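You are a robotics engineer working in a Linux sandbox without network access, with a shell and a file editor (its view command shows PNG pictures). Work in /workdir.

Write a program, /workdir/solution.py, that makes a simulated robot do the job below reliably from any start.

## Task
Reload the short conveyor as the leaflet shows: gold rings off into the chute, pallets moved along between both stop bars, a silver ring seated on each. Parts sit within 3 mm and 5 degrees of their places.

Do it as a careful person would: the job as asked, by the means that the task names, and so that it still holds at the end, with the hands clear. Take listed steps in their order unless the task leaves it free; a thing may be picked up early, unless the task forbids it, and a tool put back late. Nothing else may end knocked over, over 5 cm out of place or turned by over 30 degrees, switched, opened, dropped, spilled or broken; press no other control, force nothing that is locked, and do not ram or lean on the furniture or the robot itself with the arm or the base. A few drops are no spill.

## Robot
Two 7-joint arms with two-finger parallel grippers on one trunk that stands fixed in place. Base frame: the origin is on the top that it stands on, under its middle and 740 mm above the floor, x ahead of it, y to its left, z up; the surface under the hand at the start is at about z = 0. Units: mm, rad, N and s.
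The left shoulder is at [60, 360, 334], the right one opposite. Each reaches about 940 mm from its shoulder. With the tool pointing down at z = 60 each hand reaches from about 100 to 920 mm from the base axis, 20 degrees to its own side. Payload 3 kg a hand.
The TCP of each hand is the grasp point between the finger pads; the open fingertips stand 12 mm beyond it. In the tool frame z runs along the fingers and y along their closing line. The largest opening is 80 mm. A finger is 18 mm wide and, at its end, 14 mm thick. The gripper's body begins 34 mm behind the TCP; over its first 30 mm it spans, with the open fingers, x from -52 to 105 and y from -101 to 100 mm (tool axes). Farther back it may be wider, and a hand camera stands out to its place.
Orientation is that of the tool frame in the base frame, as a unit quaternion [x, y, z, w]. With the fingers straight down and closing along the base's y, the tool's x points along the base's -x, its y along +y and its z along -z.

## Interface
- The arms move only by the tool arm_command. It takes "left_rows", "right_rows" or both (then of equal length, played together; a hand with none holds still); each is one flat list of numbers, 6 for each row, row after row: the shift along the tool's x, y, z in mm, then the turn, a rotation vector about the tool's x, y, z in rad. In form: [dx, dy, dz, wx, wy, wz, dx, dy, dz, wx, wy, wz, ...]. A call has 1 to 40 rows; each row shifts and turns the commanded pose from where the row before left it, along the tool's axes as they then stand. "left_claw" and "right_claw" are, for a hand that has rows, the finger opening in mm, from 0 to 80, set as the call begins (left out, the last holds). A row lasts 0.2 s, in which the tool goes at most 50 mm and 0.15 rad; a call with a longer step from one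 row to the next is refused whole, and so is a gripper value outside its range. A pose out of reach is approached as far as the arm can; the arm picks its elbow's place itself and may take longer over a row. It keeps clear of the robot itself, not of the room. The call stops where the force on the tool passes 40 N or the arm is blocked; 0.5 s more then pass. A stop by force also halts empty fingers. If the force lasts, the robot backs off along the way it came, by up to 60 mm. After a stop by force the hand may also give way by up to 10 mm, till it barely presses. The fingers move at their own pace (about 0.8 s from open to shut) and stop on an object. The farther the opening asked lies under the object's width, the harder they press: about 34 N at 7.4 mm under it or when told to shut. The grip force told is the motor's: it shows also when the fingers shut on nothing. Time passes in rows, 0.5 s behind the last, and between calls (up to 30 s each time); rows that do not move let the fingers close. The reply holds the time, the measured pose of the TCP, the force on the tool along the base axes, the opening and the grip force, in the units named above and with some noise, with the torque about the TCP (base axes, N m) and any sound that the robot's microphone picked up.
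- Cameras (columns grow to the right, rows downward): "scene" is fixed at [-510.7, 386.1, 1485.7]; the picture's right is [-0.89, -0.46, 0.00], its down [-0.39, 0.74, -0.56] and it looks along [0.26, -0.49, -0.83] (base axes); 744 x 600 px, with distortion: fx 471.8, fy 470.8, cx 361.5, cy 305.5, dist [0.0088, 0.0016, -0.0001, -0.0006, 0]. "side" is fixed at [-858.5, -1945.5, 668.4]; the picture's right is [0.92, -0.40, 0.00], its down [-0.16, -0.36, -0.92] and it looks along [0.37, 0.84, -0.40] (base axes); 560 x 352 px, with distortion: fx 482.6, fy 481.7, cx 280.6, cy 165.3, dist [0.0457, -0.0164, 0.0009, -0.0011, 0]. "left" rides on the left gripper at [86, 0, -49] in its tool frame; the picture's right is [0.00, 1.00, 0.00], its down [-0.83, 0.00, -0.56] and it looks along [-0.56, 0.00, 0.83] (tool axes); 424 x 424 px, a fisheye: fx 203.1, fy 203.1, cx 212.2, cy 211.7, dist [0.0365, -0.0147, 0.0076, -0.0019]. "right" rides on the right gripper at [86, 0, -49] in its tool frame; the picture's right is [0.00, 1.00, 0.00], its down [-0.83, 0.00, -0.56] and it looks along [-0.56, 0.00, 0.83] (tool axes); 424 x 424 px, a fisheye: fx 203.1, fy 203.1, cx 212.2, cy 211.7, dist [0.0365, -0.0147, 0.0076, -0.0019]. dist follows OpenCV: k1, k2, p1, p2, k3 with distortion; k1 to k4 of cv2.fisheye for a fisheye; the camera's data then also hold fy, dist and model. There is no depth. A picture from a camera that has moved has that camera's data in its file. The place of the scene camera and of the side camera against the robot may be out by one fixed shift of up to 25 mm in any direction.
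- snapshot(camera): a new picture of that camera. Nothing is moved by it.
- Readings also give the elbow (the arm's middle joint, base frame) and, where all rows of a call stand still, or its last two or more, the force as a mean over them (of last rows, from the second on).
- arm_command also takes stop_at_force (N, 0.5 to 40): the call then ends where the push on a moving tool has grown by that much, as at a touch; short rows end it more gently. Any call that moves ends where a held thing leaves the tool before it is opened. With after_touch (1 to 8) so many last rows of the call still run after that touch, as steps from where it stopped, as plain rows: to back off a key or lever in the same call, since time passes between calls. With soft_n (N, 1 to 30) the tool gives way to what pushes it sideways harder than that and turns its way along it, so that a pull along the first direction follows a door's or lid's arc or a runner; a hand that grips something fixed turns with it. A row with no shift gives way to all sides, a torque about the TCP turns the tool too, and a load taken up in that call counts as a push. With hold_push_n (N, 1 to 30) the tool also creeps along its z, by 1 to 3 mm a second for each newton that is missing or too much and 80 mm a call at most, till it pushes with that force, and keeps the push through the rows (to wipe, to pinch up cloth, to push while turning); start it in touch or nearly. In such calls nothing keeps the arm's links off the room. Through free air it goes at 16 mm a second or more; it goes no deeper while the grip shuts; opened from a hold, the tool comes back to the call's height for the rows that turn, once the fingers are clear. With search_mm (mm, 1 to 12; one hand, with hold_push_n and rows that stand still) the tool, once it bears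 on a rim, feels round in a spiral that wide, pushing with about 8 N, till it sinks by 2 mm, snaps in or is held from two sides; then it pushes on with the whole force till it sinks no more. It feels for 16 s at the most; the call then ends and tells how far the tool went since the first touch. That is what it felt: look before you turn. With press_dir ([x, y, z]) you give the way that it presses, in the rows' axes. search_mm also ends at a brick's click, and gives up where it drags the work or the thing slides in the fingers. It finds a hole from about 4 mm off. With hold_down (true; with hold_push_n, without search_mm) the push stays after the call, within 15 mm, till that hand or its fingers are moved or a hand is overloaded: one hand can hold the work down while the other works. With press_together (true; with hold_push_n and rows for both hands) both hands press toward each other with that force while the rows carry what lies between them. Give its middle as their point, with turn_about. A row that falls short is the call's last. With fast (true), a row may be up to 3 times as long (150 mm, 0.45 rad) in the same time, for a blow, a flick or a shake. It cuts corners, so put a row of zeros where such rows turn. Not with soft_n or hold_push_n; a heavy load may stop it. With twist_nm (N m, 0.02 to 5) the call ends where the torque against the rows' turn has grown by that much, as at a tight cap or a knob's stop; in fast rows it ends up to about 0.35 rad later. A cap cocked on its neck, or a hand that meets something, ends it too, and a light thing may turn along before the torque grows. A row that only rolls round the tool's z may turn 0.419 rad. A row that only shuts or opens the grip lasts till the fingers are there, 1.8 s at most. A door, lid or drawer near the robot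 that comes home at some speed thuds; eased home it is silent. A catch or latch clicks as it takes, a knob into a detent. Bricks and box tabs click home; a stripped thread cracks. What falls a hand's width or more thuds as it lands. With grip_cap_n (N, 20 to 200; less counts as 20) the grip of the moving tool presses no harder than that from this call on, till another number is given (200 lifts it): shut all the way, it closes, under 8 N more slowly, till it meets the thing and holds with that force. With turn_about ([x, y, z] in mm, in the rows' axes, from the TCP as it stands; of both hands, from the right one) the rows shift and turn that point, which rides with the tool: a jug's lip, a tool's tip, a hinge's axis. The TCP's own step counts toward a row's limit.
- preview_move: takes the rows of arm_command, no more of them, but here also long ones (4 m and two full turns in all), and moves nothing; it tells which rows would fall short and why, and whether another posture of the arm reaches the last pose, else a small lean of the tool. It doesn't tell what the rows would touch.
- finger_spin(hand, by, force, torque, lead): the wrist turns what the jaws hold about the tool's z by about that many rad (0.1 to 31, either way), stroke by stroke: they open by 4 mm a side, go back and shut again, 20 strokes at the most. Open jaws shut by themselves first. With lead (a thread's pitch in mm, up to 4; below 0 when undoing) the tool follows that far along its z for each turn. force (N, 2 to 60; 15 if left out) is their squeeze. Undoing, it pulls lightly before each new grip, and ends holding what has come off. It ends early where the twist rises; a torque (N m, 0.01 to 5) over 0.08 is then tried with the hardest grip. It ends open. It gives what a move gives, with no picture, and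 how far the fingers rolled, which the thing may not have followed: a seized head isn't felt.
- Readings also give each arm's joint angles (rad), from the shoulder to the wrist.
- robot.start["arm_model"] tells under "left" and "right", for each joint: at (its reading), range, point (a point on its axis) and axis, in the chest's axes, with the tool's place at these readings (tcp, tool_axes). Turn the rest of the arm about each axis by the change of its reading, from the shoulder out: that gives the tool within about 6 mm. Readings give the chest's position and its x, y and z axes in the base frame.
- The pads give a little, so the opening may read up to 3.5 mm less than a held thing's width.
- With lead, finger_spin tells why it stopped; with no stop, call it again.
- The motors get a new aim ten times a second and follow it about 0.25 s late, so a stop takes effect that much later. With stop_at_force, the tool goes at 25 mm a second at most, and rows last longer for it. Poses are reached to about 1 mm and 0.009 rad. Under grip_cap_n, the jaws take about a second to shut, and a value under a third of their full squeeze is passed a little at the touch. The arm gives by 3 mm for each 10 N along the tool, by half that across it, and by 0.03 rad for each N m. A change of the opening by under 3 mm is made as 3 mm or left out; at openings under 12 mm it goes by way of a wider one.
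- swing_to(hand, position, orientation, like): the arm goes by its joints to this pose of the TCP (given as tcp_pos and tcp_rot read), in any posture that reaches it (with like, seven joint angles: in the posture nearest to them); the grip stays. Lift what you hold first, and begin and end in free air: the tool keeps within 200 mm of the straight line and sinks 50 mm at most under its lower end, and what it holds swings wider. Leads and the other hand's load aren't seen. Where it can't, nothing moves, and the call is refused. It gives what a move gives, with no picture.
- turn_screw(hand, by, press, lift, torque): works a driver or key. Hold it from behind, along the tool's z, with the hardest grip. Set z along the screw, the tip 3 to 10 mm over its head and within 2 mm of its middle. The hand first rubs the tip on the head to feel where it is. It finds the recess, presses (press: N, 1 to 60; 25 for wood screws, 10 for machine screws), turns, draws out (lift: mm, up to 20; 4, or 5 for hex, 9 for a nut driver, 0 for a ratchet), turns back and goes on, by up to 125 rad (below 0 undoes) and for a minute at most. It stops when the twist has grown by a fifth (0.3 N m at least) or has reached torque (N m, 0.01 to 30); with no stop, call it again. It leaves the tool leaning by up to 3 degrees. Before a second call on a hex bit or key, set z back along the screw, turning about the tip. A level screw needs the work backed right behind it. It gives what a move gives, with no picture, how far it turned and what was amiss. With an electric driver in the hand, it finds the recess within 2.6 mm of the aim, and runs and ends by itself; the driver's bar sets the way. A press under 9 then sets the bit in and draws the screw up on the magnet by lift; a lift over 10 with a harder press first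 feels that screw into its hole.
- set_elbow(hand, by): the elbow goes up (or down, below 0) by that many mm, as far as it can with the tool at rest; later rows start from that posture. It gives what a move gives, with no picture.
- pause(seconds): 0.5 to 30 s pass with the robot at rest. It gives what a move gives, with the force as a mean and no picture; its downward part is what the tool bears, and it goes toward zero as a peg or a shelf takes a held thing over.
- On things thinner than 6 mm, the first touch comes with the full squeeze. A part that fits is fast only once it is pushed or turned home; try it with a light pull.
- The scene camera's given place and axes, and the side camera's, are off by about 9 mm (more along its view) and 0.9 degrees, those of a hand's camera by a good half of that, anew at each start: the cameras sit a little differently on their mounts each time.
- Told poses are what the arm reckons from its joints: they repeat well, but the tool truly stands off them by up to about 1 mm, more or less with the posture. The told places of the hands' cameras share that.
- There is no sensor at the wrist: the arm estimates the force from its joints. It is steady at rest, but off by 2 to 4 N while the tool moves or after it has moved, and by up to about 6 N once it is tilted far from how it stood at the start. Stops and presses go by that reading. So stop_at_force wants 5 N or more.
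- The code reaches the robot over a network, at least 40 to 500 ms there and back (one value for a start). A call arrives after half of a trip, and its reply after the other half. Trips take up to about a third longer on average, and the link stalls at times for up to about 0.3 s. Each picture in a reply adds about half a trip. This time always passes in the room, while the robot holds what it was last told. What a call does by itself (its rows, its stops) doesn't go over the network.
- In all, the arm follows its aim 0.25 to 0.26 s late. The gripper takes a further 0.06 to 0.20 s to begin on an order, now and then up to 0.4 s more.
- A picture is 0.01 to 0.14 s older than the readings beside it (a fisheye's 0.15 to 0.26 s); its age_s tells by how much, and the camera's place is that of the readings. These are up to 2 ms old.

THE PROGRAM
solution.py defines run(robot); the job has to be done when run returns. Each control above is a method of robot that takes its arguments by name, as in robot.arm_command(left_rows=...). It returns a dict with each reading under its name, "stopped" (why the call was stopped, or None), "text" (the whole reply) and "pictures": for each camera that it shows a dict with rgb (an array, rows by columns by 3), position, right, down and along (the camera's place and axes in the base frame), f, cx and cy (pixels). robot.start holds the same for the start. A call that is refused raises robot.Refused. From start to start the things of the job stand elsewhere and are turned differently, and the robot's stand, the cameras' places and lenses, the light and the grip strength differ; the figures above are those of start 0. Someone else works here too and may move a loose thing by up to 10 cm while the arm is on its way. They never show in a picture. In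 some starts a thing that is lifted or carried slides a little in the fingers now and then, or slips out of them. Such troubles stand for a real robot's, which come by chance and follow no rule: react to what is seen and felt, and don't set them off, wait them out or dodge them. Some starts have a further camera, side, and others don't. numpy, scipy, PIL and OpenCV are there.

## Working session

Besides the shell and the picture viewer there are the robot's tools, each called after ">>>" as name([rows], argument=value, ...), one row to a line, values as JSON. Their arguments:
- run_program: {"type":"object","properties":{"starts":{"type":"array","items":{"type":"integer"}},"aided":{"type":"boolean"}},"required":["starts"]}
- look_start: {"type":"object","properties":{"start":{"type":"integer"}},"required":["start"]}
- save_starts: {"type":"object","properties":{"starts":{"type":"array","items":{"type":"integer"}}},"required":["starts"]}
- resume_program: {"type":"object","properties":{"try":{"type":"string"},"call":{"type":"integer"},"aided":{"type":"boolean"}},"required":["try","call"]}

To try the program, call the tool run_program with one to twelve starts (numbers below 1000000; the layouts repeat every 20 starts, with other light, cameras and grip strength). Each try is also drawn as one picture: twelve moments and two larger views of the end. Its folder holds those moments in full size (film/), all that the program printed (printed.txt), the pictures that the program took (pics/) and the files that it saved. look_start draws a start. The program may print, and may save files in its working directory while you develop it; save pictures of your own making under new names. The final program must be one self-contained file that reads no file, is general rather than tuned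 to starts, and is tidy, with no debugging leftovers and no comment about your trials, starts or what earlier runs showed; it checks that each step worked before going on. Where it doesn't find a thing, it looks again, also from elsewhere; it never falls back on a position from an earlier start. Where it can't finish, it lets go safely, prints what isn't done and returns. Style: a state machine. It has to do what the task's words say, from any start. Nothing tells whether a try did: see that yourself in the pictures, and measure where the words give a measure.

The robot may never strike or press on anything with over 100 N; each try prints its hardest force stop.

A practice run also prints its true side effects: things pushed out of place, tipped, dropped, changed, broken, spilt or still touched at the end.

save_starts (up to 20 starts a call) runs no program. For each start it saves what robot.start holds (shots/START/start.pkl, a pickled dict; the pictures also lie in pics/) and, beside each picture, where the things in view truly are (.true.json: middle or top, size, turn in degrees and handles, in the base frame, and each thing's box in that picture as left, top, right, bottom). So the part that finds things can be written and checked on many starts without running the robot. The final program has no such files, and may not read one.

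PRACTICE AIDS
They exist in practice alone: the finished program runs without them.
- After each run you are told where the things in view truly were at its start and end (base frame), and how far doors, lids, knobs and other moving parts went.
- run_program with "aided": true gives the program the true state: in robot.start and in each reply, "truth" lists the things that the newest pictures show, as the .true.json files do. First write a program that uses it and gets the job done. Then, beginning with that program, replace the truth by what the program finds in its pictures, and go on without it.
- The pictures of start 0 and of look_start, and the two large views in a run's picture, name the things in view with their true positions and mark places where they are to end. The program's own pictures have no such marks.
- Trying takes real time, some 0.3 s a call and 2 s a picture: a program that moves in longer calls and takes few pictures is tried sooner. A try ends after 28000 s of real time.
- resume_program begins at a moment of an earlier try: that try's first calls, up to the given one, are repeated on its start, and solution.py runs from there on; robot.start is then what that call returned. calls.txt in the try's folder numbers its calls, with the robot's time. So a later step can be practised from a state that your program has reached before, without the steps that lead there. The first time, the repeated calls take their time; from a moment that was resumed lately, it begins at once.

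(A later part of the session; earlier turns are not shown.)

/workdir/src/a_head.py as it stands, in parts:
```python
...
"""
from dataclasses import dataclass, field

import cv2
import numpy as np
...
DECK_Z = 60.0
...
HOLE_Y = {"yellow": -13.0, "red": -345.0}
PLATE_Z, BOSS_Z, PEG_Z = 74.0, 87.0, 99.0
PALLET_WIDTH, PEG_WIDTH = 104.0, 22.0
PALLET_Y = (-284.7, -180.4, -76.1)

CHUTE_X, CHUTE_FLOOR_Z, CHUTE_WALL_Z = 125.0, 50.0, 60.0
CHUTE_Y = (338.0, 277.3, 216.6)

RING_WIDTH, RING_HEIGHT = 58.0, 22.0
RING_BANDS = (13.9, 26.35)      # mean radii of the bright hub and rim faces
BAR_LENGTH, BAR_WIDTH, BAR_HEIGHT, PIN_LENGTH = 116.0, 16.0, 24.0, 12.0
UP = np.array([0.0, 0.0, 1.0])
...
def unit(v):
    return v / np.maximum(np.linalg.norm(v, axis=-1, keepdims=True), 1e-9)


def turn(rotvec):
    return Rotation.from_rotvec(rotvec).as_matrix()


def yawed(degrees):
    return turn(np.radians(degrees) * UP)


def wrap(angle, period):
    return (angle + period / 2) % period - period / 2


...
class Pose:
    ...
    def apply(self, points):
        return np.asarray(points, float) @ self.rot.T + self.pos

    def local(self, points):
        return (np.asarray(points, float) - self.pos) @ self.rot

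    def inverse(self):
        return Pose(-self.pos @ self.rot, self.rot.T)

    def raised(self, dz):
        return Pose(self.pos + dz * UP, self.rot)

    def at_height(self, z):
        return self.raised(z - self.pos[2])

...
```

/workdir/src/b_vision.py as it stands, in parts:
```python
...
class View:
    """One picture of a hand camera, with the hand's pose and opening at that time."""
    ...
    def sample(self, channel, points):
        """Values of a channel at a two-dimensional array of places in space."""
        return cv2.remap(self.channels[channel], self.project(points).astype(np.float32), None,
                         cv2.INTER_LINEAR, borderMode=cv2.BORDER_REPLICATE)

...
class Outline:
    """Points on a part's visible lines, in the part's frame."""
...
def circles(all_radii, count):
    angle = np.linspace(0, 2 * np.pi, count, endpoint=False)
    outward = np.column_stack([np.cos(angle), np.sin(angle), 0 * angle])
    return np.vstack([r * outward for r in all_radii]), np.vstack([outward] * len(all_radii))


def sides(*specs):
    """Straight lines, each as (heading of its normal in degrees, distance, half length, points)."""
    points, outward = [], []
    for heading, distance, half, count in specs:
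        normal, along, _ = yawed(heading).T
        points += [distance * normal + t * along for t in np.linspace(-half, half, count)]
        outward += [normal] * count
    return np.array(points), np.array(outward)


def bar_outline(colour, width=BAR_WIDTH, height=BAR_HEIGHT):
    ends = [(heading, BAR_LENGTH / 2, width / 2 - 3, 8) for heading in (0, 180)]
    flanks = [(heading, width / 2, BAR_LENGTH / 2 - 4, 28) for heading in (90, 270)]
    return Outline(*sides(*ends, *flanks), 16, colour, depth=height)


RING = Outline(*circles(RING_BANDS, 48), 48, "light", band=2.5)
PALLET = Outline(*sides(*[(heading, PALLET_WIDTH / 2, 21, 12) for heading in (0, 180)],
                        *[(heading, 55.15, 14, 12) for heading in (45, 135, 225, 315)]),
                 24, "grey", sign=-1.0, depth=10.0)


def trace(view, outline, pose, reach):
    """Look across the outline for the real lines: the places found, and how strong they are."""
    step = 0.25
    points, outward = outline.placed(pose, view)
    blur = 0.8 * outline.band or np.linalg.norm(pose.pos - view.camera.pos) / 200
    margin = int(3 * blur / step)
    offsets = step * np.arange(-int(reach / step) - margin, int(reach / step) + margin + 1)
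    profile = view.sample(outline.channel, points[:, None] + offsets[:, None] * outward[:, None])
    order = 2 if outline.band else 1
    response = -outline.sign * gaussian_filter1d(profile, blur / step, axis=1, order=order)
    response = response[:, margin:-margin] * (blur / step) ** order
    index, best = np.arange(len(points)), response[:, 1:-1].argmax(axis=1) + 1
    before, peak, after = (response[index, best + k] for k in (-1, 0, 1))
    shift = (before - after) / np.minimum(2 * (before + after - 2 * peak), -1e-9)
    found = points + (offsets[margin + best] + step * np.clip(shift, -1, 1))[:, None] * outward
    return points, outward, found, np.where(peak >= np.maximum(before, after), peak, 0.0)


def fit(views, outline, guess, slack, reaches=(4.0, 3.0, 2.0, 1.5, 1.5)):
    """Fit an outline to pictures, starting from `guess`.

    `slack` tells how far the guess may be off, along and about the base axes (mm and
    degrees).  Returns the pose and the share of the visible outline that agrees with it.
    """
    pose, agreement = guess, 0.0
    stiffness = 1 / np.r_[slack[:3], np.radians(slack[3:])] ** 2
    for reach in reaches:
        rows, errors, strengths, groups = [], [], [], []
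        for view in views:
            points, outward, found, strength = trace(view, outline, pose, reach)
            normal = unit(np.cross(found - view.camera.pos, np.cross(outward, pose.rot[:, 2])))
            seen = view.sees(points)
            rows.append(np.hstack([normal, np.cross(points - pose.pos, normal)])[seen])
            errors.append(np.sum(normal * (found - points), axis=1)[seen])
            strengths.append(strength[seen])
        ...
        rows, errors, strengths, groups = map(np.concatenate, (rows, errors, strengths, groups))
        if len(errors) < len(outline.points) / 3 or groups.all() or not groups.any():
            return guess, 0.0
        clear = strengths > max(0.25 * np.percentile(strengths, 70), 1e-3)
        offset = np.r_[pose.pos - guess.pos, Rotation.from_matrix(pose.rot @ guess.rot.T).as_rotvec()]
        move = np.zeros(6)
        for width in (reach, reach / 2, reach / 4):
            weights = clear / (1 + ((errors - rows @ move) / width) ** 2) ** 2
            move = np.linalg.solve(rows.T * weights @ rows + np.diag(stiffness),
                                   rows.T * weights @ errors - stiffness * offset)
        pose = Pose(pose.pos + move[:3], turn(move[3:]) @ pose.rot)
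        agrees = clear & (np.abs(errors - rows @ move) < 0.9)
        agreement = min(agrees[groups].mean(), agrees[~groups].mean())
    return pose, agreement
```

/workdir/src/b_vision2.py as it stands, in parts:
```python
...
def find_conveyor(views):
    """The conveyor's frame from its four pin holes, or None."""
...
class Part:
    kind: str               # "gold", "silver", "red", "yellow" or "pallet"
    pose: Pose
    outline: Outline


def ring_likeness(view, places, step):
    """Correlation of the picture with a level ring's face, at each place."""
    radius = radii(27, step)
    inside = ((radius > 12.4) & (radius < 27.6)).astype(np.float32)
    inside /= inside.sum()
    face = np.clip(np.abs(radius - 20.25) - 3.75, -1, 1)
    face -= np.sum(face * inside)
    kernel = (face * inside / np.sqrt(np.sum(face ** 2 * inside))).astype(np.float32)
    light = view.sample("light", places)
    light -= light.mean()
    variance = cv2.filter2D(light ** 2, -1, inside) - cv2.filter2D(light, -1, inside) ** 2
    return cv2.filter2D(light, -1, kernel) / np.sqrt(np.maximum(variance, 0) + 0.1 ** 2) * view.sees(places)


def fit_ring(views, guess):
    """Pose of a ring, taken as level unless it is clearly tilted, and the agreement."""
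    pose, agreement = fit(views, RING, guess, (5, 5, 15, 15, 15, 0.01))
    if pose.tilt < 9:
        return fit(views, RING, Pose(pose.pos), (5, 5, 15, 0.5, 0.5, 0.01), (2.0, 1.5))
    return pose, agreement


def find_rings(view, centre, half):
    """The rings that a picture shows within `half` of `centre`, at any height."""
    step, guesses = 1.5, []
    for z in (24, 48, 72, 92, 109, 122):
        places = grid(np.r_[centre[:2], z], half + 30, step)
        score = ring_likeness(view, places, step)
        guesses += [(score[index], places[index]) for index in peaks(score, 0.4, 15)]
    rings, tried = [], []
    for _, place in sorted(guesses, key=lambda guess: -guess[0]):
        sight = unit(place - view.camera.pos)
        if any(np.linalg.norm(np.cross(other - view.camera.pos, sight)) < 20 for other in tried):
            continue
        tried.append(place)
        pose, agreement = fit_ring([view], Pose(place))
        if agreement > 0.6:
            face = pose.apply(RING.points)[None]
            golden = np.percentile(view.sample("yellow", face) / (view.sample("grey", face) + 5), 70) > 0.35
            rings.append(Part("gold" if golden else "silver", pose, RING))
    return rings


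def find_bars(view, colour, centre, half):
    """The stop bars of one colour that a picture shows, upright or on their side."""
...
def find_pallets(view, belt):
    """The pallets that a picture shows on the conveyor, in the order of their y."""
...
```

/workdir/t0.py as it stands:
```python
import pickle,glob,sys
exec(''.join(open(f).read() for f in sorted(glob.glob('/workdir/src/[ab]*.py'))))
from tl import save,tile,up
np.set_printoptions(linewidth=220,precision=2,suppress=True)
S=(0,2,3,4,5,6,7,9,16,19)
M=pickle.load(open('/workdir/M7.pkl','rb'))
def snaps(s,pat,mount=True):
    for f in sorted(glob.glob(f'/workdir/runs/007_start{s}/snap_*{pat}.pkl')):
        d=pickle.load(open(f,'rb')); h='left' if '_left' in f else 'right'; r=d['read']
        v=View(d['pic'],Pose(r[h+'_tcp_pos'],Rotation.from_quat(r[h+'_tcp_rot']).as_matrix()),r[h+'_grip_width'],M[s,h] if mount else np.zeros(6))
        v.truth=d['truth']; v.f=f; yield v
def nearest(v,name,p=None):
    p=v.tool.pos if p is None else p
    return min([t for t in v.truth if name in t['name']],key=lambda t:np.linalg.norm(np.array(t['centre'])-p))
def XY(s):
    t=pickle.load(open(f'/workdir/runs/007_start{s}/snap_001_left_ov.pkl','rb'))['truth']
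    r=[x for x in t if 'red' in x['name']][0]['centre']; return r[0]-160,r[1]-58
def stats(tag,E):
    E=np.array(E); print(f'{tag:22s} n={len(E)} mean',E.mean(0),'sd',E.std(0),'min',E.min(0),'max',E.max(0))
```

```bash
cd /workdir && python - <<'EOF'
s=open('src/b_vision.py').read()
s=s.replace('''    `slack` tells how far the guess may be off, along and about the base axes (mm and
''','''    `slack` tells how far the guess may be off, along and about its own axes (mm and
''')
s=s.replace('''    stiffness = 1 / np.r_[slack[:3], np.radians(slack[3:])] ** 2
''','''    axes = np.kron(np.eye(2), guess.rot)
    stiffness = axes / np.r_[slack[:3], np.radians(slack[3:])] ** 2 @ axes.T
''')
s=s.replace('''rows.T * weights @ rows + np.diag(stiffness),
                                   rows.T * weights @ errors - stiffness * offset)''','''rows.T * weights @ rows + stiffness,
                                   rows.T * weights @ errors - stiffness @ offset)''')
s=s.replace('''    """Straight lines, each as (heading of its normal in degrees, distance, half length, points)."""
    points, outward = [], []
    for heading, distance, half, count in specs:
        normal, along, _ = yawed(heading).T
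        points += [distance * normal + t * along for t in np.linspace(-half, half, count)]
''','''    """Straight lines, each as (heading of its normal in degrees, distance, half length, points, z)."""
    points, outward = [], []
    for heading, distance, half, count, z in specs:
        normal, along, _ = yawed(heading).T
        points += [distance * normal + t * along + z * UP for t in np.linspace(-half, half, count)]
''')
a=s.index('def bar_outline'); b=s.index('def trace')
s=s[:a]+'''def bar_outline(colour, width=BAR_WIDTH, height=BAR_HEIGHT):
    bevel = 0.2
    ends = [(heading, BAR_LENGTH / 2 - bevel, width / 2 - 3, 8, 0) for heading in (0, 180)]
    flanks = [(heading, width / 2 - bevel, BAR_LENGTH / 2 - 4, 28, 0) for heading in (90, 270)]
    return Outline(*sides(*ends, *flanks), 16, colour, depth=height)


RING = Outline(*circles(RING_BANDS, 48), 48, "light", band=2.5)
PALLET = Outline(*sides(*[(heading, PALLET_WIDTH / 2, 21, 12, 0) for heading in (0, 180)],
                        *[(heading, 55.15, 14, 12, 0) for heading in (45, 135, 225, 315)]),
                 24, "grey", sign=-1.0, depth=10.0)
CHUTE = Outline(*sides((90, CHUTE_HALF[1], 28, 16, 5), *[(heading, CHUTE_HALF[0], 95, 40, 0) for heading in (0, 180)]),
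                16, "light", band=1.5)


'''+s[b:]
open('src/b_vision.py','w').write(s)
s=open('src/b_vision2.py').read()
s=s.replace('''    if pose.tilt < 9:
        return fit(views, RING, Pose(pose.pos), (5, 5, 15, 0.5, 0.5, 0.01), (2.0, 1.5))
''','''    if pose.tilt < 12 / len(views):
        return fit(views, RING, Pose(pose.pos, yawed(guess.yaw)), (5, 5, 15, 0.5, 0.5, 0.01), (2.0, 1.5))
''')
s=s.replace('''            face = pose.apply(RING.points)[None]
            golden = np.percentile(view.sample("yellow", face) / (view.sample("grey", face) + 5), 70) > 0.35
''','''            face = pose.apply(circles((14, 18, 22, 26), 24)[0])[None]
            golden = np.percentile(view.sample("yellow", face) / (view.sample("grey", face) + 5), 70) > 0.35
''')
s=s.replace('''    outline: Outline

''','''    outline: Outline

    @property
    def is_ring(self):
        return self.outline is RING

    @property
    def on_side(self):
        return self.kind in HOLE_Y and self.outline.depth == BAR_WIDTH

    def refitted(self, views, drops=(0.0,)):
        """The part as new pictures show it close to its last pose, or None."""
        guesses = [self.pose.raised(-drop) for drop in drops]
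        if self.is_ring:
            fits = [fit_ring(views, guess) for guess in guesses]
        else:
            slack = (3, 3, 1.5, 0.01, 0.01, 3) if self.kind == "pallet" else (3, 3, 6, 0.01, 2, 2)
            fits = [fit(views, self.outline, guess, slack) for guess in guesses]
        pose, agreement = max(fits, key=lambda result: result[1])
        return Part(self.kind, pose, self.outline) if agreement > 0.45 else None

''',1)
s+='''def find_parts(view, kind, belt, half):
    """The parts of one kind that a picture shows within `half` of the place under the camera."""
    if kind == "pallet":
        return find_pallets(view, belt)
    if kind in HOLE_Y:
        return find_bars(view, kind, view.camera.pos, half)
    return [ring for ring in find_rings(view, view.camera.pos, half) if ring.kind == kind]


def nearest(parts, place, within):
    """The part nearest to a place as seen from above, if it lies within that distance."""
    distances = [np.linalg.norm((part.pose.pos - place)[:2]) for part in parts]
    return parts[int(np.argmin(distances))] if parts and min(distances) < within else None


'''
open('src/b_vision2.py','w').write(s)
s=open('src/a_head.py').read()
s=s.replace('''CHUTE_X, CHUTE_FLOOR_Z, CHUTE_WALL_Z = 125.0, 50.0, 60.0
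CHUTE_Y = (338.0, 277.3, 216.6)
''','''CHUTE_TOP = (125.0, 265.0, 60.0)    # middle of the chute, level with its side walls
CHUTE_HALF = (33.75, 106.7)         # from there to the side walls and to the end wall
CHUTE_FLOOR_Z = 50.0
CHUTE_Y = (338.0, 277.3, 216.6)
''')
s=s.replace("from dataclasses import dataclass, field\n","from dataclasses import dataclass, field\nfrom enum import Enum, auto\n")
open('src/a_head.py','w').write(s)
EOF
cat > src/c_arm.py <<'EOF'
# ---------------------------------------------------------------------------
# Arms
# ---------------------------------------------------------------------------
LEAN = 28.0             # degrees; with this lean the hand camera looks almost straight down
TIP_DROP = 14.8         # the fingertips' lowest corner under the TCP, at that lean
CAMERA = np.array([86.0, 0.0, -49.0])
CRUISE_Z = 135.0        # from this height on, an empty hand clears everything on the conveyor
FREE, CAREFUL, SLOW = 40.0, 15.0, 4.0   # mm a row


class Slipped(Exception):
    """The held part has left the fingers."""


class Blocked(Exception):
    """A move did not get where it should."""


def hand(pos, yaw=0.0, lean=LEAN):
    """Tool pose with the fingers down and leaning toward -x, then turned by `yaw`."""
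    return Pose(pos, yawed(yaw) @ turn([0, np.radians(lean), 0]) @ np.diag([-1.0, 1.0, -1.0]))


def hand_viewing(place, distance, yaw=0.0, lean=LEAN):
    """Tool pose from which the camera has `place` in the middle of its picture."""
    sight = unit(np.array([-0.56, 0.0, 0.83]))
    tool = hand(place, yaw, lean)
    return Pose(tool.apply(-distance * sight - CAMERA), tool.rot)


class Arm:
    def __init__(self, robot, side, readings):
        self.robot, self.side, self.readings = robot, side, readings
        self.mount = np.zeros(6)
        self.belt = None        # the conveyor's frame as this arm measures it

    @property
    def tool(self):
        return Pose(self.readings[self.side + "_tcp_pos"],
                    Rotation.from_quat(self.readings[self.side + "_tcp_rot"]).as_matrix())

    @property
    def opening(self):
        return self.readings[self.side + "_grip_width"]

    def command(self, rows, opening=None, **options):
        """Play rows; returns why they were stopped, or None."""
        options[self.side + "_rows"] = np.ravel(rows).tolist()
        if opening is not None:
            options[self.side + "_claw"] = float(opening)
        try:
            self.readings.update(self.robot.arm_command(**options))
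        except self.robot.Refused as refusal:
            raise Blocked(str(refusal)) from refusal
        stopped = self.readings["stopped"]
        if stopped and "left the tool" in stopped:
            raise Slipped
        return stopped

    def rows_to(self, goal, pace, start=None):
        start = start or self.tool
        shift = goal.pos - start.pos
        swing = Rotation.from_matrix(start.rot.T @ goal.rot).as_rotvec()
        count = int(max(np.linalg.norm(shift) / pace, np.linalg.norm(swing) / 0.12)) + 1
        return [np.r_[shift @ start.rot @ turn(swing * k / count), swing] / count for k in range(count)]

    def move(self, goal, pace=FREE, opening=None):
        """Go straight to `goal` through free air."""
        rows = self.rows_to(goal, pace)
        for first in range(0, len(rows), 40):
            stopped = self.command(rows[first:first + 40], opening)
            if stopped:
                raise Blocked(stopped)
        if np.linalg.norm(self.tool.pos - goal.pos) > 10:
            raise Blocked("the pose is out of reach")

    def settle(self, goal):
        """Take out what is left of the way to `goal` after a move."""
        for _ in range(3):
            if np.linalg.norm(self.tool.pos - goal.pos) < 0.5:
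                return
            self.move(goal, CAREFUL)

    def feel(self, goal, force):
        """Go slowly toward `goal` until the tool meets something; returns the way that is left."""
        distance = np.linalg.norm(goal.pos - self.tool.pos)
        self.command(self.rows_to(goal, max(SLOW, distance / 39)), stop_at_force=force)
        return np.linalg.norm(goal.pos - self.tool.pos)

    def press(self, **options):
        """Press straight down with a light force."""
        self.command(np.zeros((12, 6)), hold_push_n=10, press_dir=(-UP @ self.tool.rot).tolist(), **options)

    def grip(self, opening):
        self.command(np.zeros((2, 6)), opening)

    def rise(self, z=CRUISE_Z):
        if self.tool.pos[2] < z - 3:
            self.move(self.tool.at_height(z), CAREFUL)

    def travel(self, goal, opening=None):
        """Go to a pose at or above the cruising height."""
        self.rise()
        self.move(goal, FREE, opening)

    def reaches(self, *poses):
        """Whether the arm can go straight through these poses."""
        starts = (self.tool, *poses)
        rows = [row for start, goal in zip(starts, poses) for row in self.rows_to(goal, 50, start)]
        try:
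            reply = self.robot.preview_move(**{self.side + "_rows": np.ravel(rows).tolist()})
        except self.robot.Refused:
            return False
        return "every row is in reach" in reply["text"]

    def look(self):
        self.readings.update(self.robot.pause(seconds=0.5))
        picture = self.robot.snapshot(camera=self.side)["pictures"][self.side]
        return View(picture, self.tool, self.opening, self.mount)

    def look_at(self, place, yaw=0.0, distance=140.0):
        """Take a picture of `place` from above, with the empty hand wide open."""
        goal = hand_viewing(place, distance, yaw)
        self.travel(goal.at_height(max(goal.pos[2], CRUISE_Z)), opening=80)
        return self.look()


# ---------------------------------------------------------------------------
# Room for the hand
# ---------------------------------------------------------------------------
@dataclass
class Block:
    """Something that stands up to `top`: a box of half sizes `half`, or a disc of that radius."""
    top: Pose
    half: tuple

    def covers(self, points, margin=1.5):
        offset = np.abs(self.top.local(points)[:, :2])
        if len(self.half) == 1:
            return np.linalg.norm(offset, axis=1) < self.half[0] + margin
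        return np.all(offset < np.add(self.half, margin), axis=1)


def fixed_blocks(belt):
    """The table, the conveyor with its chute and bar holder, and the leaflet's side of the table."""
    x, y, z = CHUTE_TOP
    boxes = [((0, 0, 0), (2000, 2000)), ((0, 0, DECK_Z), (70, 396)), ((160, 30, 18), (64, 42)),
             (CHUTE_TOP, np.add(CHUTE_HALF, 2)), ((x, y + CHUTE_HALF[1], z + 5), (36, 2))]
    boxes += [((440 + height / 2.2, 0, height + 30), (200, 260)) for height in range(0, 270, 30)]
    return [Block(belt @ Pose(top), tuple(half)) for top, half in boxes]


def part_blocks(part):
    level = Pose(part.pose.pos, yawed(part.pose.yaw))
    if part.is_ring:
        return [Block(level.raised(RING_WIDTH / 2 * np.sin(np.radians(part.pose.tilt))), (RING_WIDTH / 2,))]
    if part.kind == "pallet":
        return [Block(level.raised(1), (52, 26)), Block(level.raised(1), (26, 52)), Block(level.raised(1), (55,)),
                Block(level.raised(BOSS_Z - PLATE_Z), (26,)), Block(level.raised(PEG_Z - PLATE_Z), (PEG_WIDTH / 2,))]
    return [Block(level, (BAR_LENGTH / 2, (BAR_HEIGHT if part.on_side else BAR_WIDTH) / 2))]


def lack_of_room(tool, narrow, wide, blocks):
    """How much higher the hand must be to clear `blocks` at all openings from `narrow` to `wide`."""
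    tips = [(x, side * y, 12) for x in (-9, 0, 9) for side in (-1, 1)
            for y in np.linspace(narrow / 2, wide / 2 + 14, 8)]
    knuckles = [(x, side * (wide / 2 + 26), -20) for x in (-9, 9) for side in (-1, 1)]
    body = [(x, y, -34) for x in np.linspace(-52, 105, 17) for y in np.linspace(-100, 100, 21)
            if x < 45 or abs(y) < 45]
    points = tool.apply(tips + knuckles + body)
    return max(np.max(block.top.pos[2] + 0.5 - points[block.covers(points), 2], initial=0.0) for block in blocks)


EOF
cat > src/d_job.py <<'EOF'
# ---------------------------------------------------------------------------
# The job
# ---------------------------------------------------------------------------
@dataclass
class Grip:
    width: float            # of what the fingers take
    opening: float          # on the way in and out
    depth: float            # of the fingertips under its top, where there is room


GRIPS = {"gold": Grip(RING_WIDTH, 72, 13.5), "silver": Grip(RING_WIDTH, 72, 13.5),
         "red": Grip(BAR_WIDTH, 34, 17.0), "yellow": Grip(BAR_WIDTH, 34, 13.0),
         "pallet": Grip(PEG_WIDTH, 44, 10.0)}
LEAST_DEPTH = 6.0
HOVER = 34.0            # a part is lined up this far over its place
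CARRY_FOOT_Z = 120.0    # the lowest point of a carried part
PARKING = {"left": hand([400, 420, 230]), "right": hand([400, -420, 230])}
SEARCH_SPOTS = {"left": [(40, 240), (150, 330), (130, 130), (-40, 330), (-40, 120), (60, 0)],
                "right": [(130, -130), (130, -300), (150, 40), (0, -60), (0, -220), (0, -380), (60, 160)]}
MOST_TRIES = 6


@dataclass
class Step:
    name: str
    kind: str
    side: str
    place: tuple            # of the part's top, in the conveyor's frame
    yaw: float = 0.0        # of the hand at that place
    pallet: int = None      # the pallet that has to stand in its place for this step
    tolerance: float = 1.7
    done: bool = False
    tries: int = 0


def leaflet():
    """The steps in their order."""
    return [
        *[Step(f"gold ring {k + 1} into the chute", "gold", "left",
               (CHUTE_TOP[0], y, CHUTE_FLOOR_Z + RING_HEIGHT), yaw=-90) for k, y in enumerate(CHUTE_Y)],
        Step("red stop bar into its holes", "red", "right", (0, HOLE_Y["red"], DECK_Z + BAR_HEIGHT)),
        Step("pallets along the conveyor", "pallet", "left", (0, PALLET_Y[-1] + 4, PLATE_Z), tolerance=12),
        *[Step(f"pallet {k + 1} into its place", "pallet", "right", (0, y, PLATE_Z), tolerance=1.2)
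          for k, y in enumerate(PALLET_Y)],
        Step("yellow stop bar into its holes", "yellow", "right", (0, HOLE_Y["yellow"], DECK_Z + BAR_HEIGHT), pallet=2),
        *[Step(f"silver ring onto pallet {k + 1}", "silver", "right", (0, y, BOSS_Z + RING_HEIGHT), pallet=k)
          for k, y in enumerate(PALLET_Y)],
    ]


class State(Enum):
    SURVEY = auto()         # find the conveyor
    CALIBRATE = auto()      # both cameras, on its holes
    FIND_CHUTE = auto()
    CHECK = auto()          # is the present step done?
    FIND = auto()           # the part for it
    GRASP = auto()
    SLIDE = auto()          # a pallet
    CARRY = auto()          # any other part
    SEAT = auto()
    PUT_BACK = auto()
    RECOVER = auto()        # after a slip or a blocked move
    FINISH = auto()
    END = auto()


class Reload:
    def __init__(self, robot):
        readings = dict(robot.start)
        self.arms = {side: Arm(robot, side, readings) for side in ("left", "right")}
        self.arm = self.arms["right"]
        self.chute = None           # the conveyor's frame as measured at the chute
        self.steps, self.index = leaflet(), 0
        self.disturbed = False      # whether anything was handled in this round of the steps
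        self.rounds = self.mishaps = 0
        self.hint = None            # where the wanted part was last known to be
        self.part = self.view = None    # the wanted part and its close-up picture
        self.blocks = []            # what stands near it
        self.origin = None          # where it was taken from
        self.in_hand = None         # its pose in the tool frame while it is held
        self.goal = None            # its pose to be

    def run(self):
        state = State.SURVEY
        while state is not State.END:
            try:
                state = getattr(self, state.name.lower())()
            except Slipped:
                print(f"{self.step.name}: the part slipped out")
                self.in_hand, self.hint, state = None, self.arm.tool.pos, State.RECOVER
            except Blocked as trouble:
                print(f"{state.name.lower()}: {trouble}")
                self.mishaps += 1
                state = State.END if state is State.FINISH else State.RECOVER
                if self.mishaps > 2 * MOST_TRIES and state is State.RECOVER:
                    state = State.FINISH
        left = [step.name for step in self.steps if not step.done]
        print("Not done: " + "; ".join(left) if left else "The conveyor is reloaded.")

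    # -- helpers ------------------------------------------------------------

    @property
    def step(self):
        return self.steps[self.index]

    def use(self, side):
        """Make one arm the working one, with the other out of its way."""
        if side != self.arm.side:
            self.arm.travel(PARKING[self.arm.side], opening=80)
            self.arm = self.arms[side]
        return self.arm

    def place_of(self, step):
        frame = self.chute if step.kind == "gold" else self.arms[step.side].belt
        return frame @ Pose(step.place, yawed(step.yaw))

    def pallet_in(self, view, number):
        """The pallet that a picture shows at or near one of the three places, or None."""
        belt = self.arm.belt
        return nearest(find_pallets(view, belt), belt.apply([0, PALLET_Y[number], 0]), 30)

    def go_back_to_pallets(self):
        self.index = next(k for k, step in enumerate(self.steps) if step.kind == "pallet")
        self.hint = None
        return State.CHECK

    def loose_parts(self, view, half):
        """The parts for the present step in a picture, without those that are in their places."""
        step, belt = self.step, self.arm.belt
        parts = find_parts(view, step.kind, belt, half)
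        for other in self.steps:
            if other.done and other.kind == step.kind != "pallet":
                placed = nearest(parts, self.place_of(other).pos, 12)
                parts = [part for part in parts if part is not placed]
        return [part for part in parts if np.all(np.abs(belt.local(part.pose.pos)[:2] - (25, 15)) < (235, 465))]

    def blocks_in(self, view, but):
        """What the hand must clear near a part: the fixed things and the other parts in the picture."""
        belt = self.arm.belt
        others = find_rings(view, but.pose.pos, 130) + find_pallets(view, belt)
        others += [bar for colour in HOLE_Y for bar in find_bars(view, colour, but.pose.pos, 130)]
        others = [other for other in others
                  if other.kind != but.kind or np.linalg.norm(other.pose.pos - but.pose.pos) > 15]
        return fixed_blocks(belt) + [block for other in others for block in part_blocks(other)]

    def held_part(self, view):
        """Measure the held part afresh, as it may have slid in the fingers; returns its pose."""
        if self.arm.opening < GRIPS[self.part.kind].width - 6:
            raise Slipped
        expected = Part(self.part.kind, view.tool @ self.in_hand, self.part.outline)
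        seen = expected.refitted([view], drops=(0, 4, 8)) or expected
        self.in_hand = view.tool.inverse() @ seen.pose
        return seen.pose

    def tool_for(self, pose):
        """The tool pose that brings the held part to `pose`."""
        return pose @ self.in_hand.inverse()

    def carry_height(self):
        height = RING_HEIGHT if self.part.is_ring else BAR_HEIGHT + PIN_LENGTH
        return CARRY_FOOT_Z + height

    def let_go(self):
        self.in_hand = None
        self.arm.grip(min(self.arm.opening + 13, 80))
        self.arm.rise()

    # -- finding the cell ---------------------------------------------------

    def survey(self):
        for side in ("left", "right"):
            arm = self.arms[side]
            arm.rise(340)
            arm.move(PARKING[side].at_height(340))
        self.arms["left"].move(PARKING["left"])
        arm, views = self.arm, []
        for x, y in ((410, -180), (410, -330), (410, -30), (500, -180), (340, -180)):
            arm.move(hand([x, y, 260]), opening=80)
            views.append(arm.look())
            arm.belt = find_conveyor(views)
            if arm.belt:
                return State.CALIBRATE
        print("The conveyor was not found.")
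        return State.FINISH

    def calibrate(self):
        middle = np.mean(list(HOLE_Y.values()))
        yellow, red = HOLE_Y["yellow"], HOLE_Y["red"]
        plans = {   # y on the conveyor, distance, yaw, lean
            "right": [(red, 170, 0, LEAN), (middle, 200, -50, LEAN), (middle, 200, 0, LEAN), (middle, 200, 50, LEAN),
                      (middle, 260, 0, 14), (middle, 200, 0, 42), (yellow, 170, 0, LEAN)],
            "left": [(yellow + 110, 190, 0, LEAN), (yellow + 40, 190, -60, LEAN), (yellow, 170, 0, LEAN),
                     (yellow, 190, 45, LEAN), (yellow, 260, 0, 14), (yellow - 70, 190, 0, 42)]}
        slacks = {"right": (30, 30, 0.7, 5), "left": (1.5, 1.5, 0.7, 0.03)}
        belt = self.arms["right"].belt
        for side, plan in plans.items():
            arm, views, result = self.use(side), [], None
            for extra in (0, 35):
                for y, distance, yaw, lean in plan:
                    goal = hand_viewing(belt.apply([0, y, DECK_Z]), distance + extra, belt.yaw + yaw, lean)
                    goal = goal.at_height(max(goal.pos[2], CRUISE_Z + 10))
                    if arm.reaches(goal):
                        arm.travel(goal, opening=80)
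                        views.append(arm.look())
                result = calibrate(views, belt, slacks[side])
                if result:
                    break
            if not result:
                print(f"The {side} camera could not be calibrated.")
                return State.FINISH
            arm.mount, arm.belt = result
            belt = arm.belt
        return State.FIND_CHUTE

    def find_chute(self):
        arm, middle = self.use("left"), Pose(CHUTE_TOP)
        for y, distance in ((CHUTE_Y[0], 150), (CHUTE_Y[1], 150), (CHUTE_Y[0], 200)):
            view = arm.look_at(arm.belt.apply([CHUTE_TOP[0], y, CHUTE_TOP[2]]), arm.belt.yaw - 90, distance)
            pose, agreement = fit([view], CHUTE, arm.belt @ middle, (3, 3, 0.3, 0.01, 0.01, 0.1))
            if agreement > 0.5:
                self.chute = pose @ middle.inverse()
                return State.CHECK
        print("The chute was not found.")
        return State.FINISH

    # -- the steps ----------------------------------------------------------

    def check(self):
        step = self.step
        arm = self.use(step.side)
        self.goal = self.place_of(step)
        view = arm.look_at(self.goal.pos, self.goal.yaw)
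        if step.pallet is not None:
            pallet = self.pallet_in(view, step.pallet)
            if pallet is None and not step.done:
                step.tries += 1
                return self.go_back_to_pallets() if step.tries <= MOST_TRIES else State.FINISH
            if pallet and step.kind == "silver":
                self.goal.pos[:2] = pallet.pose.pos[:2]
        tolerance = step.tolerance + (0.6 if step.done else 0.0)
        step.done = False
        part = nearest(self.loose_parts(view, 90), self.goal.pos, 52)
        if part:
            miss = self.goal.local(part.pose.pos)
            askew = 0.0 if part.is_ring else abs(wrap(part.pose.yaw - self.goal.yaw, 180))
            if step.kind not in ("gold", "pallet"):     # pins and pegs fix these sideways
                tolerance = 3.0
            step.done = (np.linalg.norm(miss[:2]) < tolerance and abs(miss[2]) < 4.5
                         and max(askew, part.pose.tilt) < 4 and not part.on_side)
            self.hint = part.pose.pos
        if step.done:
            return self.advance()
        step.tries += 1
        return State.FIND if step.tries <= MOST_TRIES else State.FINISH

    def advance(self):
        """On to the next step; after a round in which things were handled, all are checked again."""
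        self.hint, self.index = None, self.index + 1
        if self.index < len(self.steps):
            return State.CHECK
        self.index, self.rounds = 0, self.rounds + 1
        again, self.disturbed = self.disturbed and self.rounds < 4, False
        return State.CHECK if again else State.FINISH

    def find(self):
        arm, step = self.arm, self.step
        if step.kind == "pallet" and step.side == "right" and self.hint is None:
            return self.go_back_to_pallets()
        spots = [arm.belt.apply([x, y, 40]) for x, y in SEARCH_SPOTS[arm.side]]
        if step.kind == "pallet" and step.side == "left":
            spots, self.hint = [arm.belt.apply([0, y, 40]) for y in (250, 140, 30)], None
        if self.hint is not None and self.close_up(self.hint, 110):
            return State.GRASP
        for spot in spots:
            if not arm.reaches(hand_viewing(spot, 270, arm.belt.yaw)):
                continue
            parts = self.loose_parts(arm.look_at(spot, arm.belt.yaw, 270), 230)
            places = [arm.belt.local(part.pose.pos) for part in parts]
            order = [-y if step.kind == "pallet" else abs(x) + 0.05 * abs(y - step.place[1]) for x, y, _ in places]
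            for k in np.argsort(order):
                if self.close_up(parts[k].pose.pos, 50):
                    return State.GRASP
        print(f"{step.name}: the part was not found")
        return State.FINISH

    def close_up(self, place, within):
        """Look straight down on the wanted part near `place`; tells whether it is there."""
        yaw = self.arm.belt.yaw
        for _ in range(3):
            self.view = self.arm.look_at(np.r_[place[:2], min(place[2], 110)], yaw)
            self.part = nearest(self.loose_parts(self.view, 120), place, within)
            if self.part is None:
                return False
            if np.linalg.norm((self.part.pose.pos - place)[:2]) < 12:
                break
            place = self.part.pose.pos
        return True

    def plan_grasp(self, handle, grip):
        """The hand's pose for a grasp, relative to `handle` turned its way; None if there is no room."""
        turns = (0, -30, 30, -60, 60, -90, 90) if self.part.is_ring else (0,)
        options = []
        for angle in turns:
            frame = handle @ Pose([0, 0, 0], yawed(angle))
            tool = frame @ hand([0, 0, TIP_DROP - grip.depth])
            lack = lack_of_room(tool, grip.width, grip.opening, self.blocks)
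            if grip.depth - lack >= LEAST_DEPTH:
                options.append((max(lack - 1.5, 0) + abs(angle) / 60, angle, tool.raised(lack)))
        for _, angle, tool in sorted(options, key=lambda option: option[0]):
            if self.arm.reaches(tool.at_height(max(tool.pos[2] + 45, CRUISE_Z)), tool):
                self.part.pose = self.part.pose @ Pose([0, 0, 0], yawed(angle))
                return self.part.pose.inverse() @ tool
        return None

    def grasp(self):
        arm, part = self.arm, self.part
        self.hint, self.blocks = part.pose.pos, self.blocks_in(self.view, part)
        handle, grip = part.pose, GRIPS[part.kind]
        if part.kind == "pallet":
            handle = Pose(part.pose.pos, arm.belt.rot).raised(PEG_Z - PLATE_Z)
            if nearest(find_rings(self.view, handle.pos, 20), handle.pos, 10):
                handle, grip = handle.raised(BOSS_Z + RING_HEIGHT - PEG_Z), GRIPS["silver"]
        hold = None if part.on_side else self.plan_grasp(handle, grip)
        if hold is None:
            print(f"{self.step.name}: the part cannot be grasped where it lies")
            return State.CHECK
        above = (part.pose @ hold).raised(45)
        arm.travel(above.at_height(max(above.pos[2], CRUISE_Z)), grip.opening)
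        if above.pos[2] < CRUISE_Z:
            arm.move(above, CAREFUL)
        view = arm.look()
        seen = part.refitted([view])
        if seen is None or np.linalg.norm(seen.pose.pos - part.pose.pos) > 7:
            return State.CHECK
        self.part = part = part.refitted([self.view, view]) or seen
        tool = part.pose @ hold
        self.disturbed = True
        arm.settle(tool.at_height(above.pos[2]))
        if arm.feel(tool, 12) > 4 and arm.feel(tool, 12) > 4:
            return State.RECOVER
        arm.settle(tool.at_height(arm.tool.pos[2]))
        arm.grip(0)
        if not grip.width - 5 < arm.opening < grip.width + 4:
            return State.RECOVER
        if part.kind == "pallet":
            return State.SLIDE
        self.origin, self.in_hand = part.pose, arm.tool.inverse() @ part.pose
        return State.CARRY

    def slide(self):
        arm = self.arm
        shift = self.goal.pos - self.part.pose.pos
        end = Pose(arm.tool.pos + shift * (1, 1, 0), arm.tool.rot)
        if np.linalg.norm(shift[:2]) > 40:
            arm.move(Pose(end.pos - 25 * unit(end.pos - arm.tool.pos), end.rot), CAREFUL)
        if arm.feel(end, 20) < 3:
            arm.settle(end)
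        self.let_go()
        return State.CHECK

    def carry(self):
        arm, step = self.arm, self.step
        lifted = self.carry_height() - (arm.tool @ self.in_hand).pos[2]
        if lifted > 0:
            arm.move(arm.tool.raised(lifted), 8)
        over = self.goal.at_height(self.carry_height())
        if step.pallet is not None:
            arm.move(self.tool_for(over @ Pose([70, 0, 0])), 25)
            view = arm.look()
            self.held_part(view)
            pallet = self.pallet_in(view, step.pallet)
            if pallet and step.kind == "silver":
                self.goal.pos[:2] = over.pos[:2] = pallet.pose.pos[:2]
            elif step.kind == "yellow" and (pallet is None or arm.belt.local(pallet.pose.pos)[1] > PALLET_Y[-1] + 3):
                return State.PUT_BACK
        arm.move(self.tool_for(over), 25)
        return State.SEAT

    def seat(self):
        if not self.set_down(self.goal):
            self.step.tries += 1
            return State.CARRY if self.step.tries <= MOST_TRIES else State.PUT_BACK
        self.hint = self.goal.pos
        self.let_go()
        return State.CHECK

    def set_down(self, goal):
        """Lower the held part from above into `goal`; tells whether it went in."""
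        arm, grip = self.arm, GRIPS[self.part.kind]
        arm.move(self.tool_for(goal.raised(HOVER)), CAREFUL)
        view = arm.look()
        self.held_part(view)
        home = self.tool_for(goal)
        blocks = fixed_blocks(arm.belt) + [block for pallet in find_pallets(view, arm.belt)
                                           for block in part_blocks(pallet)]
        lack = lack_of_room(home, grip.width, grip.width + 13, blocks)
        end = home.raised(min(lack, 6.0) if lack > 0 else -2.0)
        arm.move(home.raised(HOVER - 12), CAREFUL)
        arm.settle(home.raised(HOVER - 12))
        if arm.feel(end, 8) < 3:
            return True
        for remedy in ({"soft_n": 2}, {"search_mm": 4}, None):
            if (self.held_part(arm.look()).pos - goal.pos)[2] < 6:
                return True
            if remedy:
                arm.press(**remedy)
        return False

    def put_back(self):
        """Return the held part to where it was taken from."""
        arm = self.arm
        arm.rise(self.tool_for(self.origin.at_height(self.carry_height())).pos[2])
        arm.move(self.tool_for(self.origin.at_height(self.carry_height())), 25)
        self.set_down(self.origin)
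        self.let_go()
        self.step.tries += 1
        return self.go_back_to_pallets() if self.step.kind == "yellow" else State.CHECK

    def recover(self):
        if self.in_hand is not None:
            return State.PUT_BACK
        if self.arm.opening < 70:
            self.let_go()
        self.arm.rise()
        return State.SURVEY if self.chute is None else State.CHECK

    def finish(self):
        if self.in_hand is not None:
            self.arm.feel(self.arm.tool.at_height(TIP_DROP), 8)
            self.let_go()
        self.arm.travel(PARKING[self.arm.side], opening=80)
        return State.END


def run(robot):
    Reload(robot).run()
EOF
cat > dbg.py <<'EOF'


# ---- development logging (not part of the final program) ----
import pickle as _pickle
np.set_printoptions(linewidth=200, precision=1, suppress=True)
_n=[0]; _truth=[None]; _job=[None]
_look=Arm.look
def _look2(self):
    self.readings.update(self.robot.pause(seconds=0.5))
    r=self.robot.snapshot(camera=self.side); picture=r["pictures"][self.side]
    _truth[0]=r.get('truth'); _n[0]+=1
    j=_job[0]
    _pickle.dump(dict(pic=picture,tool=(self.tool.pos,self.tool.rot),opening=self.opening,mount=self.mount,truth=_truth[0],
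        belt=self.belt and (self.belt.pos,self.belt.rot),state=_st[0],step=j.index),open(f'look_{_n[0]:03d}_{self.side}_{_st[0]}.pkl','wb'))
    return View(picture,self.tool,self.opening,self.mount)
Arm.look=_look2
_st=['']
def _err(kind,pose):
    T=[t for t in (_truth[0] or []) if kind in t['name']]
    if not T: return ''
    t=min(T,key=lambda t:np.linalg.norm(np.array(t['centre'])-pose.pos))
    top=np.array(t['centre'])+[0,0,{'pallet':3,'gold':11,'silver':11}.get(kind,18)]
    return f'ERR {pose.pos-top} tt {t["tilt"]}'
def _wrap(name):
    f=getattr(Reload,name)
    def g(self):
        _job[0]=self; _st[0]=name; i=self.index; t0=self.arm.readings['time']
        try: r=f(self)
        except Exception as e:
            print(f'[{t0:.0f}] {name} {i} EXC {type(e).__name__} {e} tool {self.arm.tool.pos} w {self.arm.opening} look {_n[0]}'); raise
        x=''
        if name=='calibrate' and r is State.FIND_CHUTE: x=' '.join(f'{a.side} {a.mount[:3]} {a.belt.pos} {a.belt.yaw:.2f}' for a in self.arms.values())
        if name=='find_chute' and self.chute: x=f'{self.chute.apply(CHUTE_TOP)-CHUTE_TOP} {self.chute.yaw:.2f}'
        if name in('find','grasp') and self.part is not None: x=f'{self.part.kind} {self.arm.belt.local(self.part.pose.pos)} tilt {self.part.pose.tilt:.0f} yaw {self.part.pose.yaw:.0f} {_err(self.part.kind,self.part.pose)}'
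        if name=='grasp': x+=f' tcp-top {self.arm.tool.pos-self.part.pose.pos} w {self.arm.opening}'
        if name=='check' and _last[0] is not None: x=f'miss {self.goal.local(_last[0].pose.pos)} tilt {_last[0].pose.tilt:.1f} {_err(_last[0].kind,_last[0].pose)}'
        print(f'[{t0:.0f}] {name} {i} -> {r.name} L{_n[0]} {x}')
        return r
    setattr(Reload,name,g)
for _s in State:
    if _s is not State.END: _wrap(_s.name.lower())
_last=[None]; _nearest=nearest
def nearest(parts,place,within):
    _last[0]=_nearest(parts,place,within); return _last[0]
_held=Reload.held_part
def _held2(self,view):
    old=view.tool@self.in_hand; p=_held(self,view)
    print(f'      held moved {p.pos-old.pos} tilt {p.tilt:.1f} over goal {p.pos-self.goal.pos} {_err(self.part.kind,p)} w {self.arm.opening}'); return p
Reload.held_part=_held2
_feel=Arm.feel
def _feel2(self,goal,force):
    r=_feel(self,goal,force)
    if self.readings['stopped'] or r>1.5: print(f'      feel {force} left {self.tool.pos-goal.pos} F {self.readings[self.side+"_force"]} {"stop" if self.readings["stopped"] else ""}')
    return r
Arm.feel=_feel2
_press=Arm.press
def _press2(self,**o):
    a=self.tool.pos; _press(self,**o); print(f'      press {o} moved {self.tool.pos-a} F {self.readings[self.side+"_force"]}')
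Arm.press=_press2
_reaches=Arm.reaches
def _reaches2(self,*p):
    r=_reaches(self,*p)
    if not r: print('      unreachable',self.side,p[-1].pos,round(wrap(p[-1].yaw+180,360)))
    return r
Arm.reaches=_reaches2
EOF
cat > mk.sh <<'EOF'
#!/bin/bash
cd /workdir
if [ "$1" = final ]; then cat src/*.py > solution.py; else cat src/*.py dbg.py > solution.py; fi
python -c "import solution" && wc -l solution.py
EOF
chmod +x mk.sh; ./mk.sh; python t1.py | sed -n 8,13p
```

```text
1154 solution.py
red holder             n=10 mean [ 0.11  0.19  1.45 -0.    2.14 -0.07  1.  ] sd [0.7  0.49 0.66 0.   0.76 0.07 0.  ] min [-1.49 -0.61  0.19 -0.01  1.33 -0.2   1.  ] max [0.84 0.88 2.39 0.   3.83 0.01 1.  ]
red held               n=19 mean [ 0.1   0.14 -0.59  0.    0.36  0.03  0.88] sd [0.9  0.53 0.59 0.   0.49 0.21 0.07] min [-1.41 -0.84 -1.68 -0.   -0.54 -0.34  0.74] max [2.01 1.04 1.05 0.   1.5  0.7  1.  ]
red seated             n=9 mean [-0.22 -0.08  0.03  0.    1.16 -0.05  1.  ] sd [0.93 0.42 0.51 0.   0.34 0.12 0.  ] min [-1.18 -0.51 -0.74 -0.    0.52 -0.21  1.  ] max [1.69 0.6  0.86 0.   1.66 0.13 1.  ]
yellow holder          n=10 mean [ 0.25  0.14  1.13 -0.    2.03 -0.06  1.  ] sd [0.84 0.42 0.5  0.   0.72 0.07 0.  ] min [-1.41 -0.55  0.25 -0.    1.2  -0.21  1.  ] max [1.47 0.79 1.71 0.   3.21 0.04 1.  ]
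yellow held            n=20 mean [ 0.18  0.26 -0.57  0.    0.58  0.05  0.82] sd [0.64 0.53 0.74 0.   0.73 0.12 0.19] min [-0.78 -0.61 -2.47 -0.   -0.73 -0.16  0.5 ] max [1.52 1.15 0.64 0.   2.56 0.29 1.  ]
yellow seated          n=8 mean [ 0.16  0.24  0.28 -0.    1.34 -0.01  1.  ] sd [0.71 0.63 0.56 0.   0.64 0.09 0.  ] min [-1.22 -0.79 -0.29 -0.    0.39 -0.16  1.  ] max [1.23 0.96 1.41 0.   2.47 0.14 1.  ]
```

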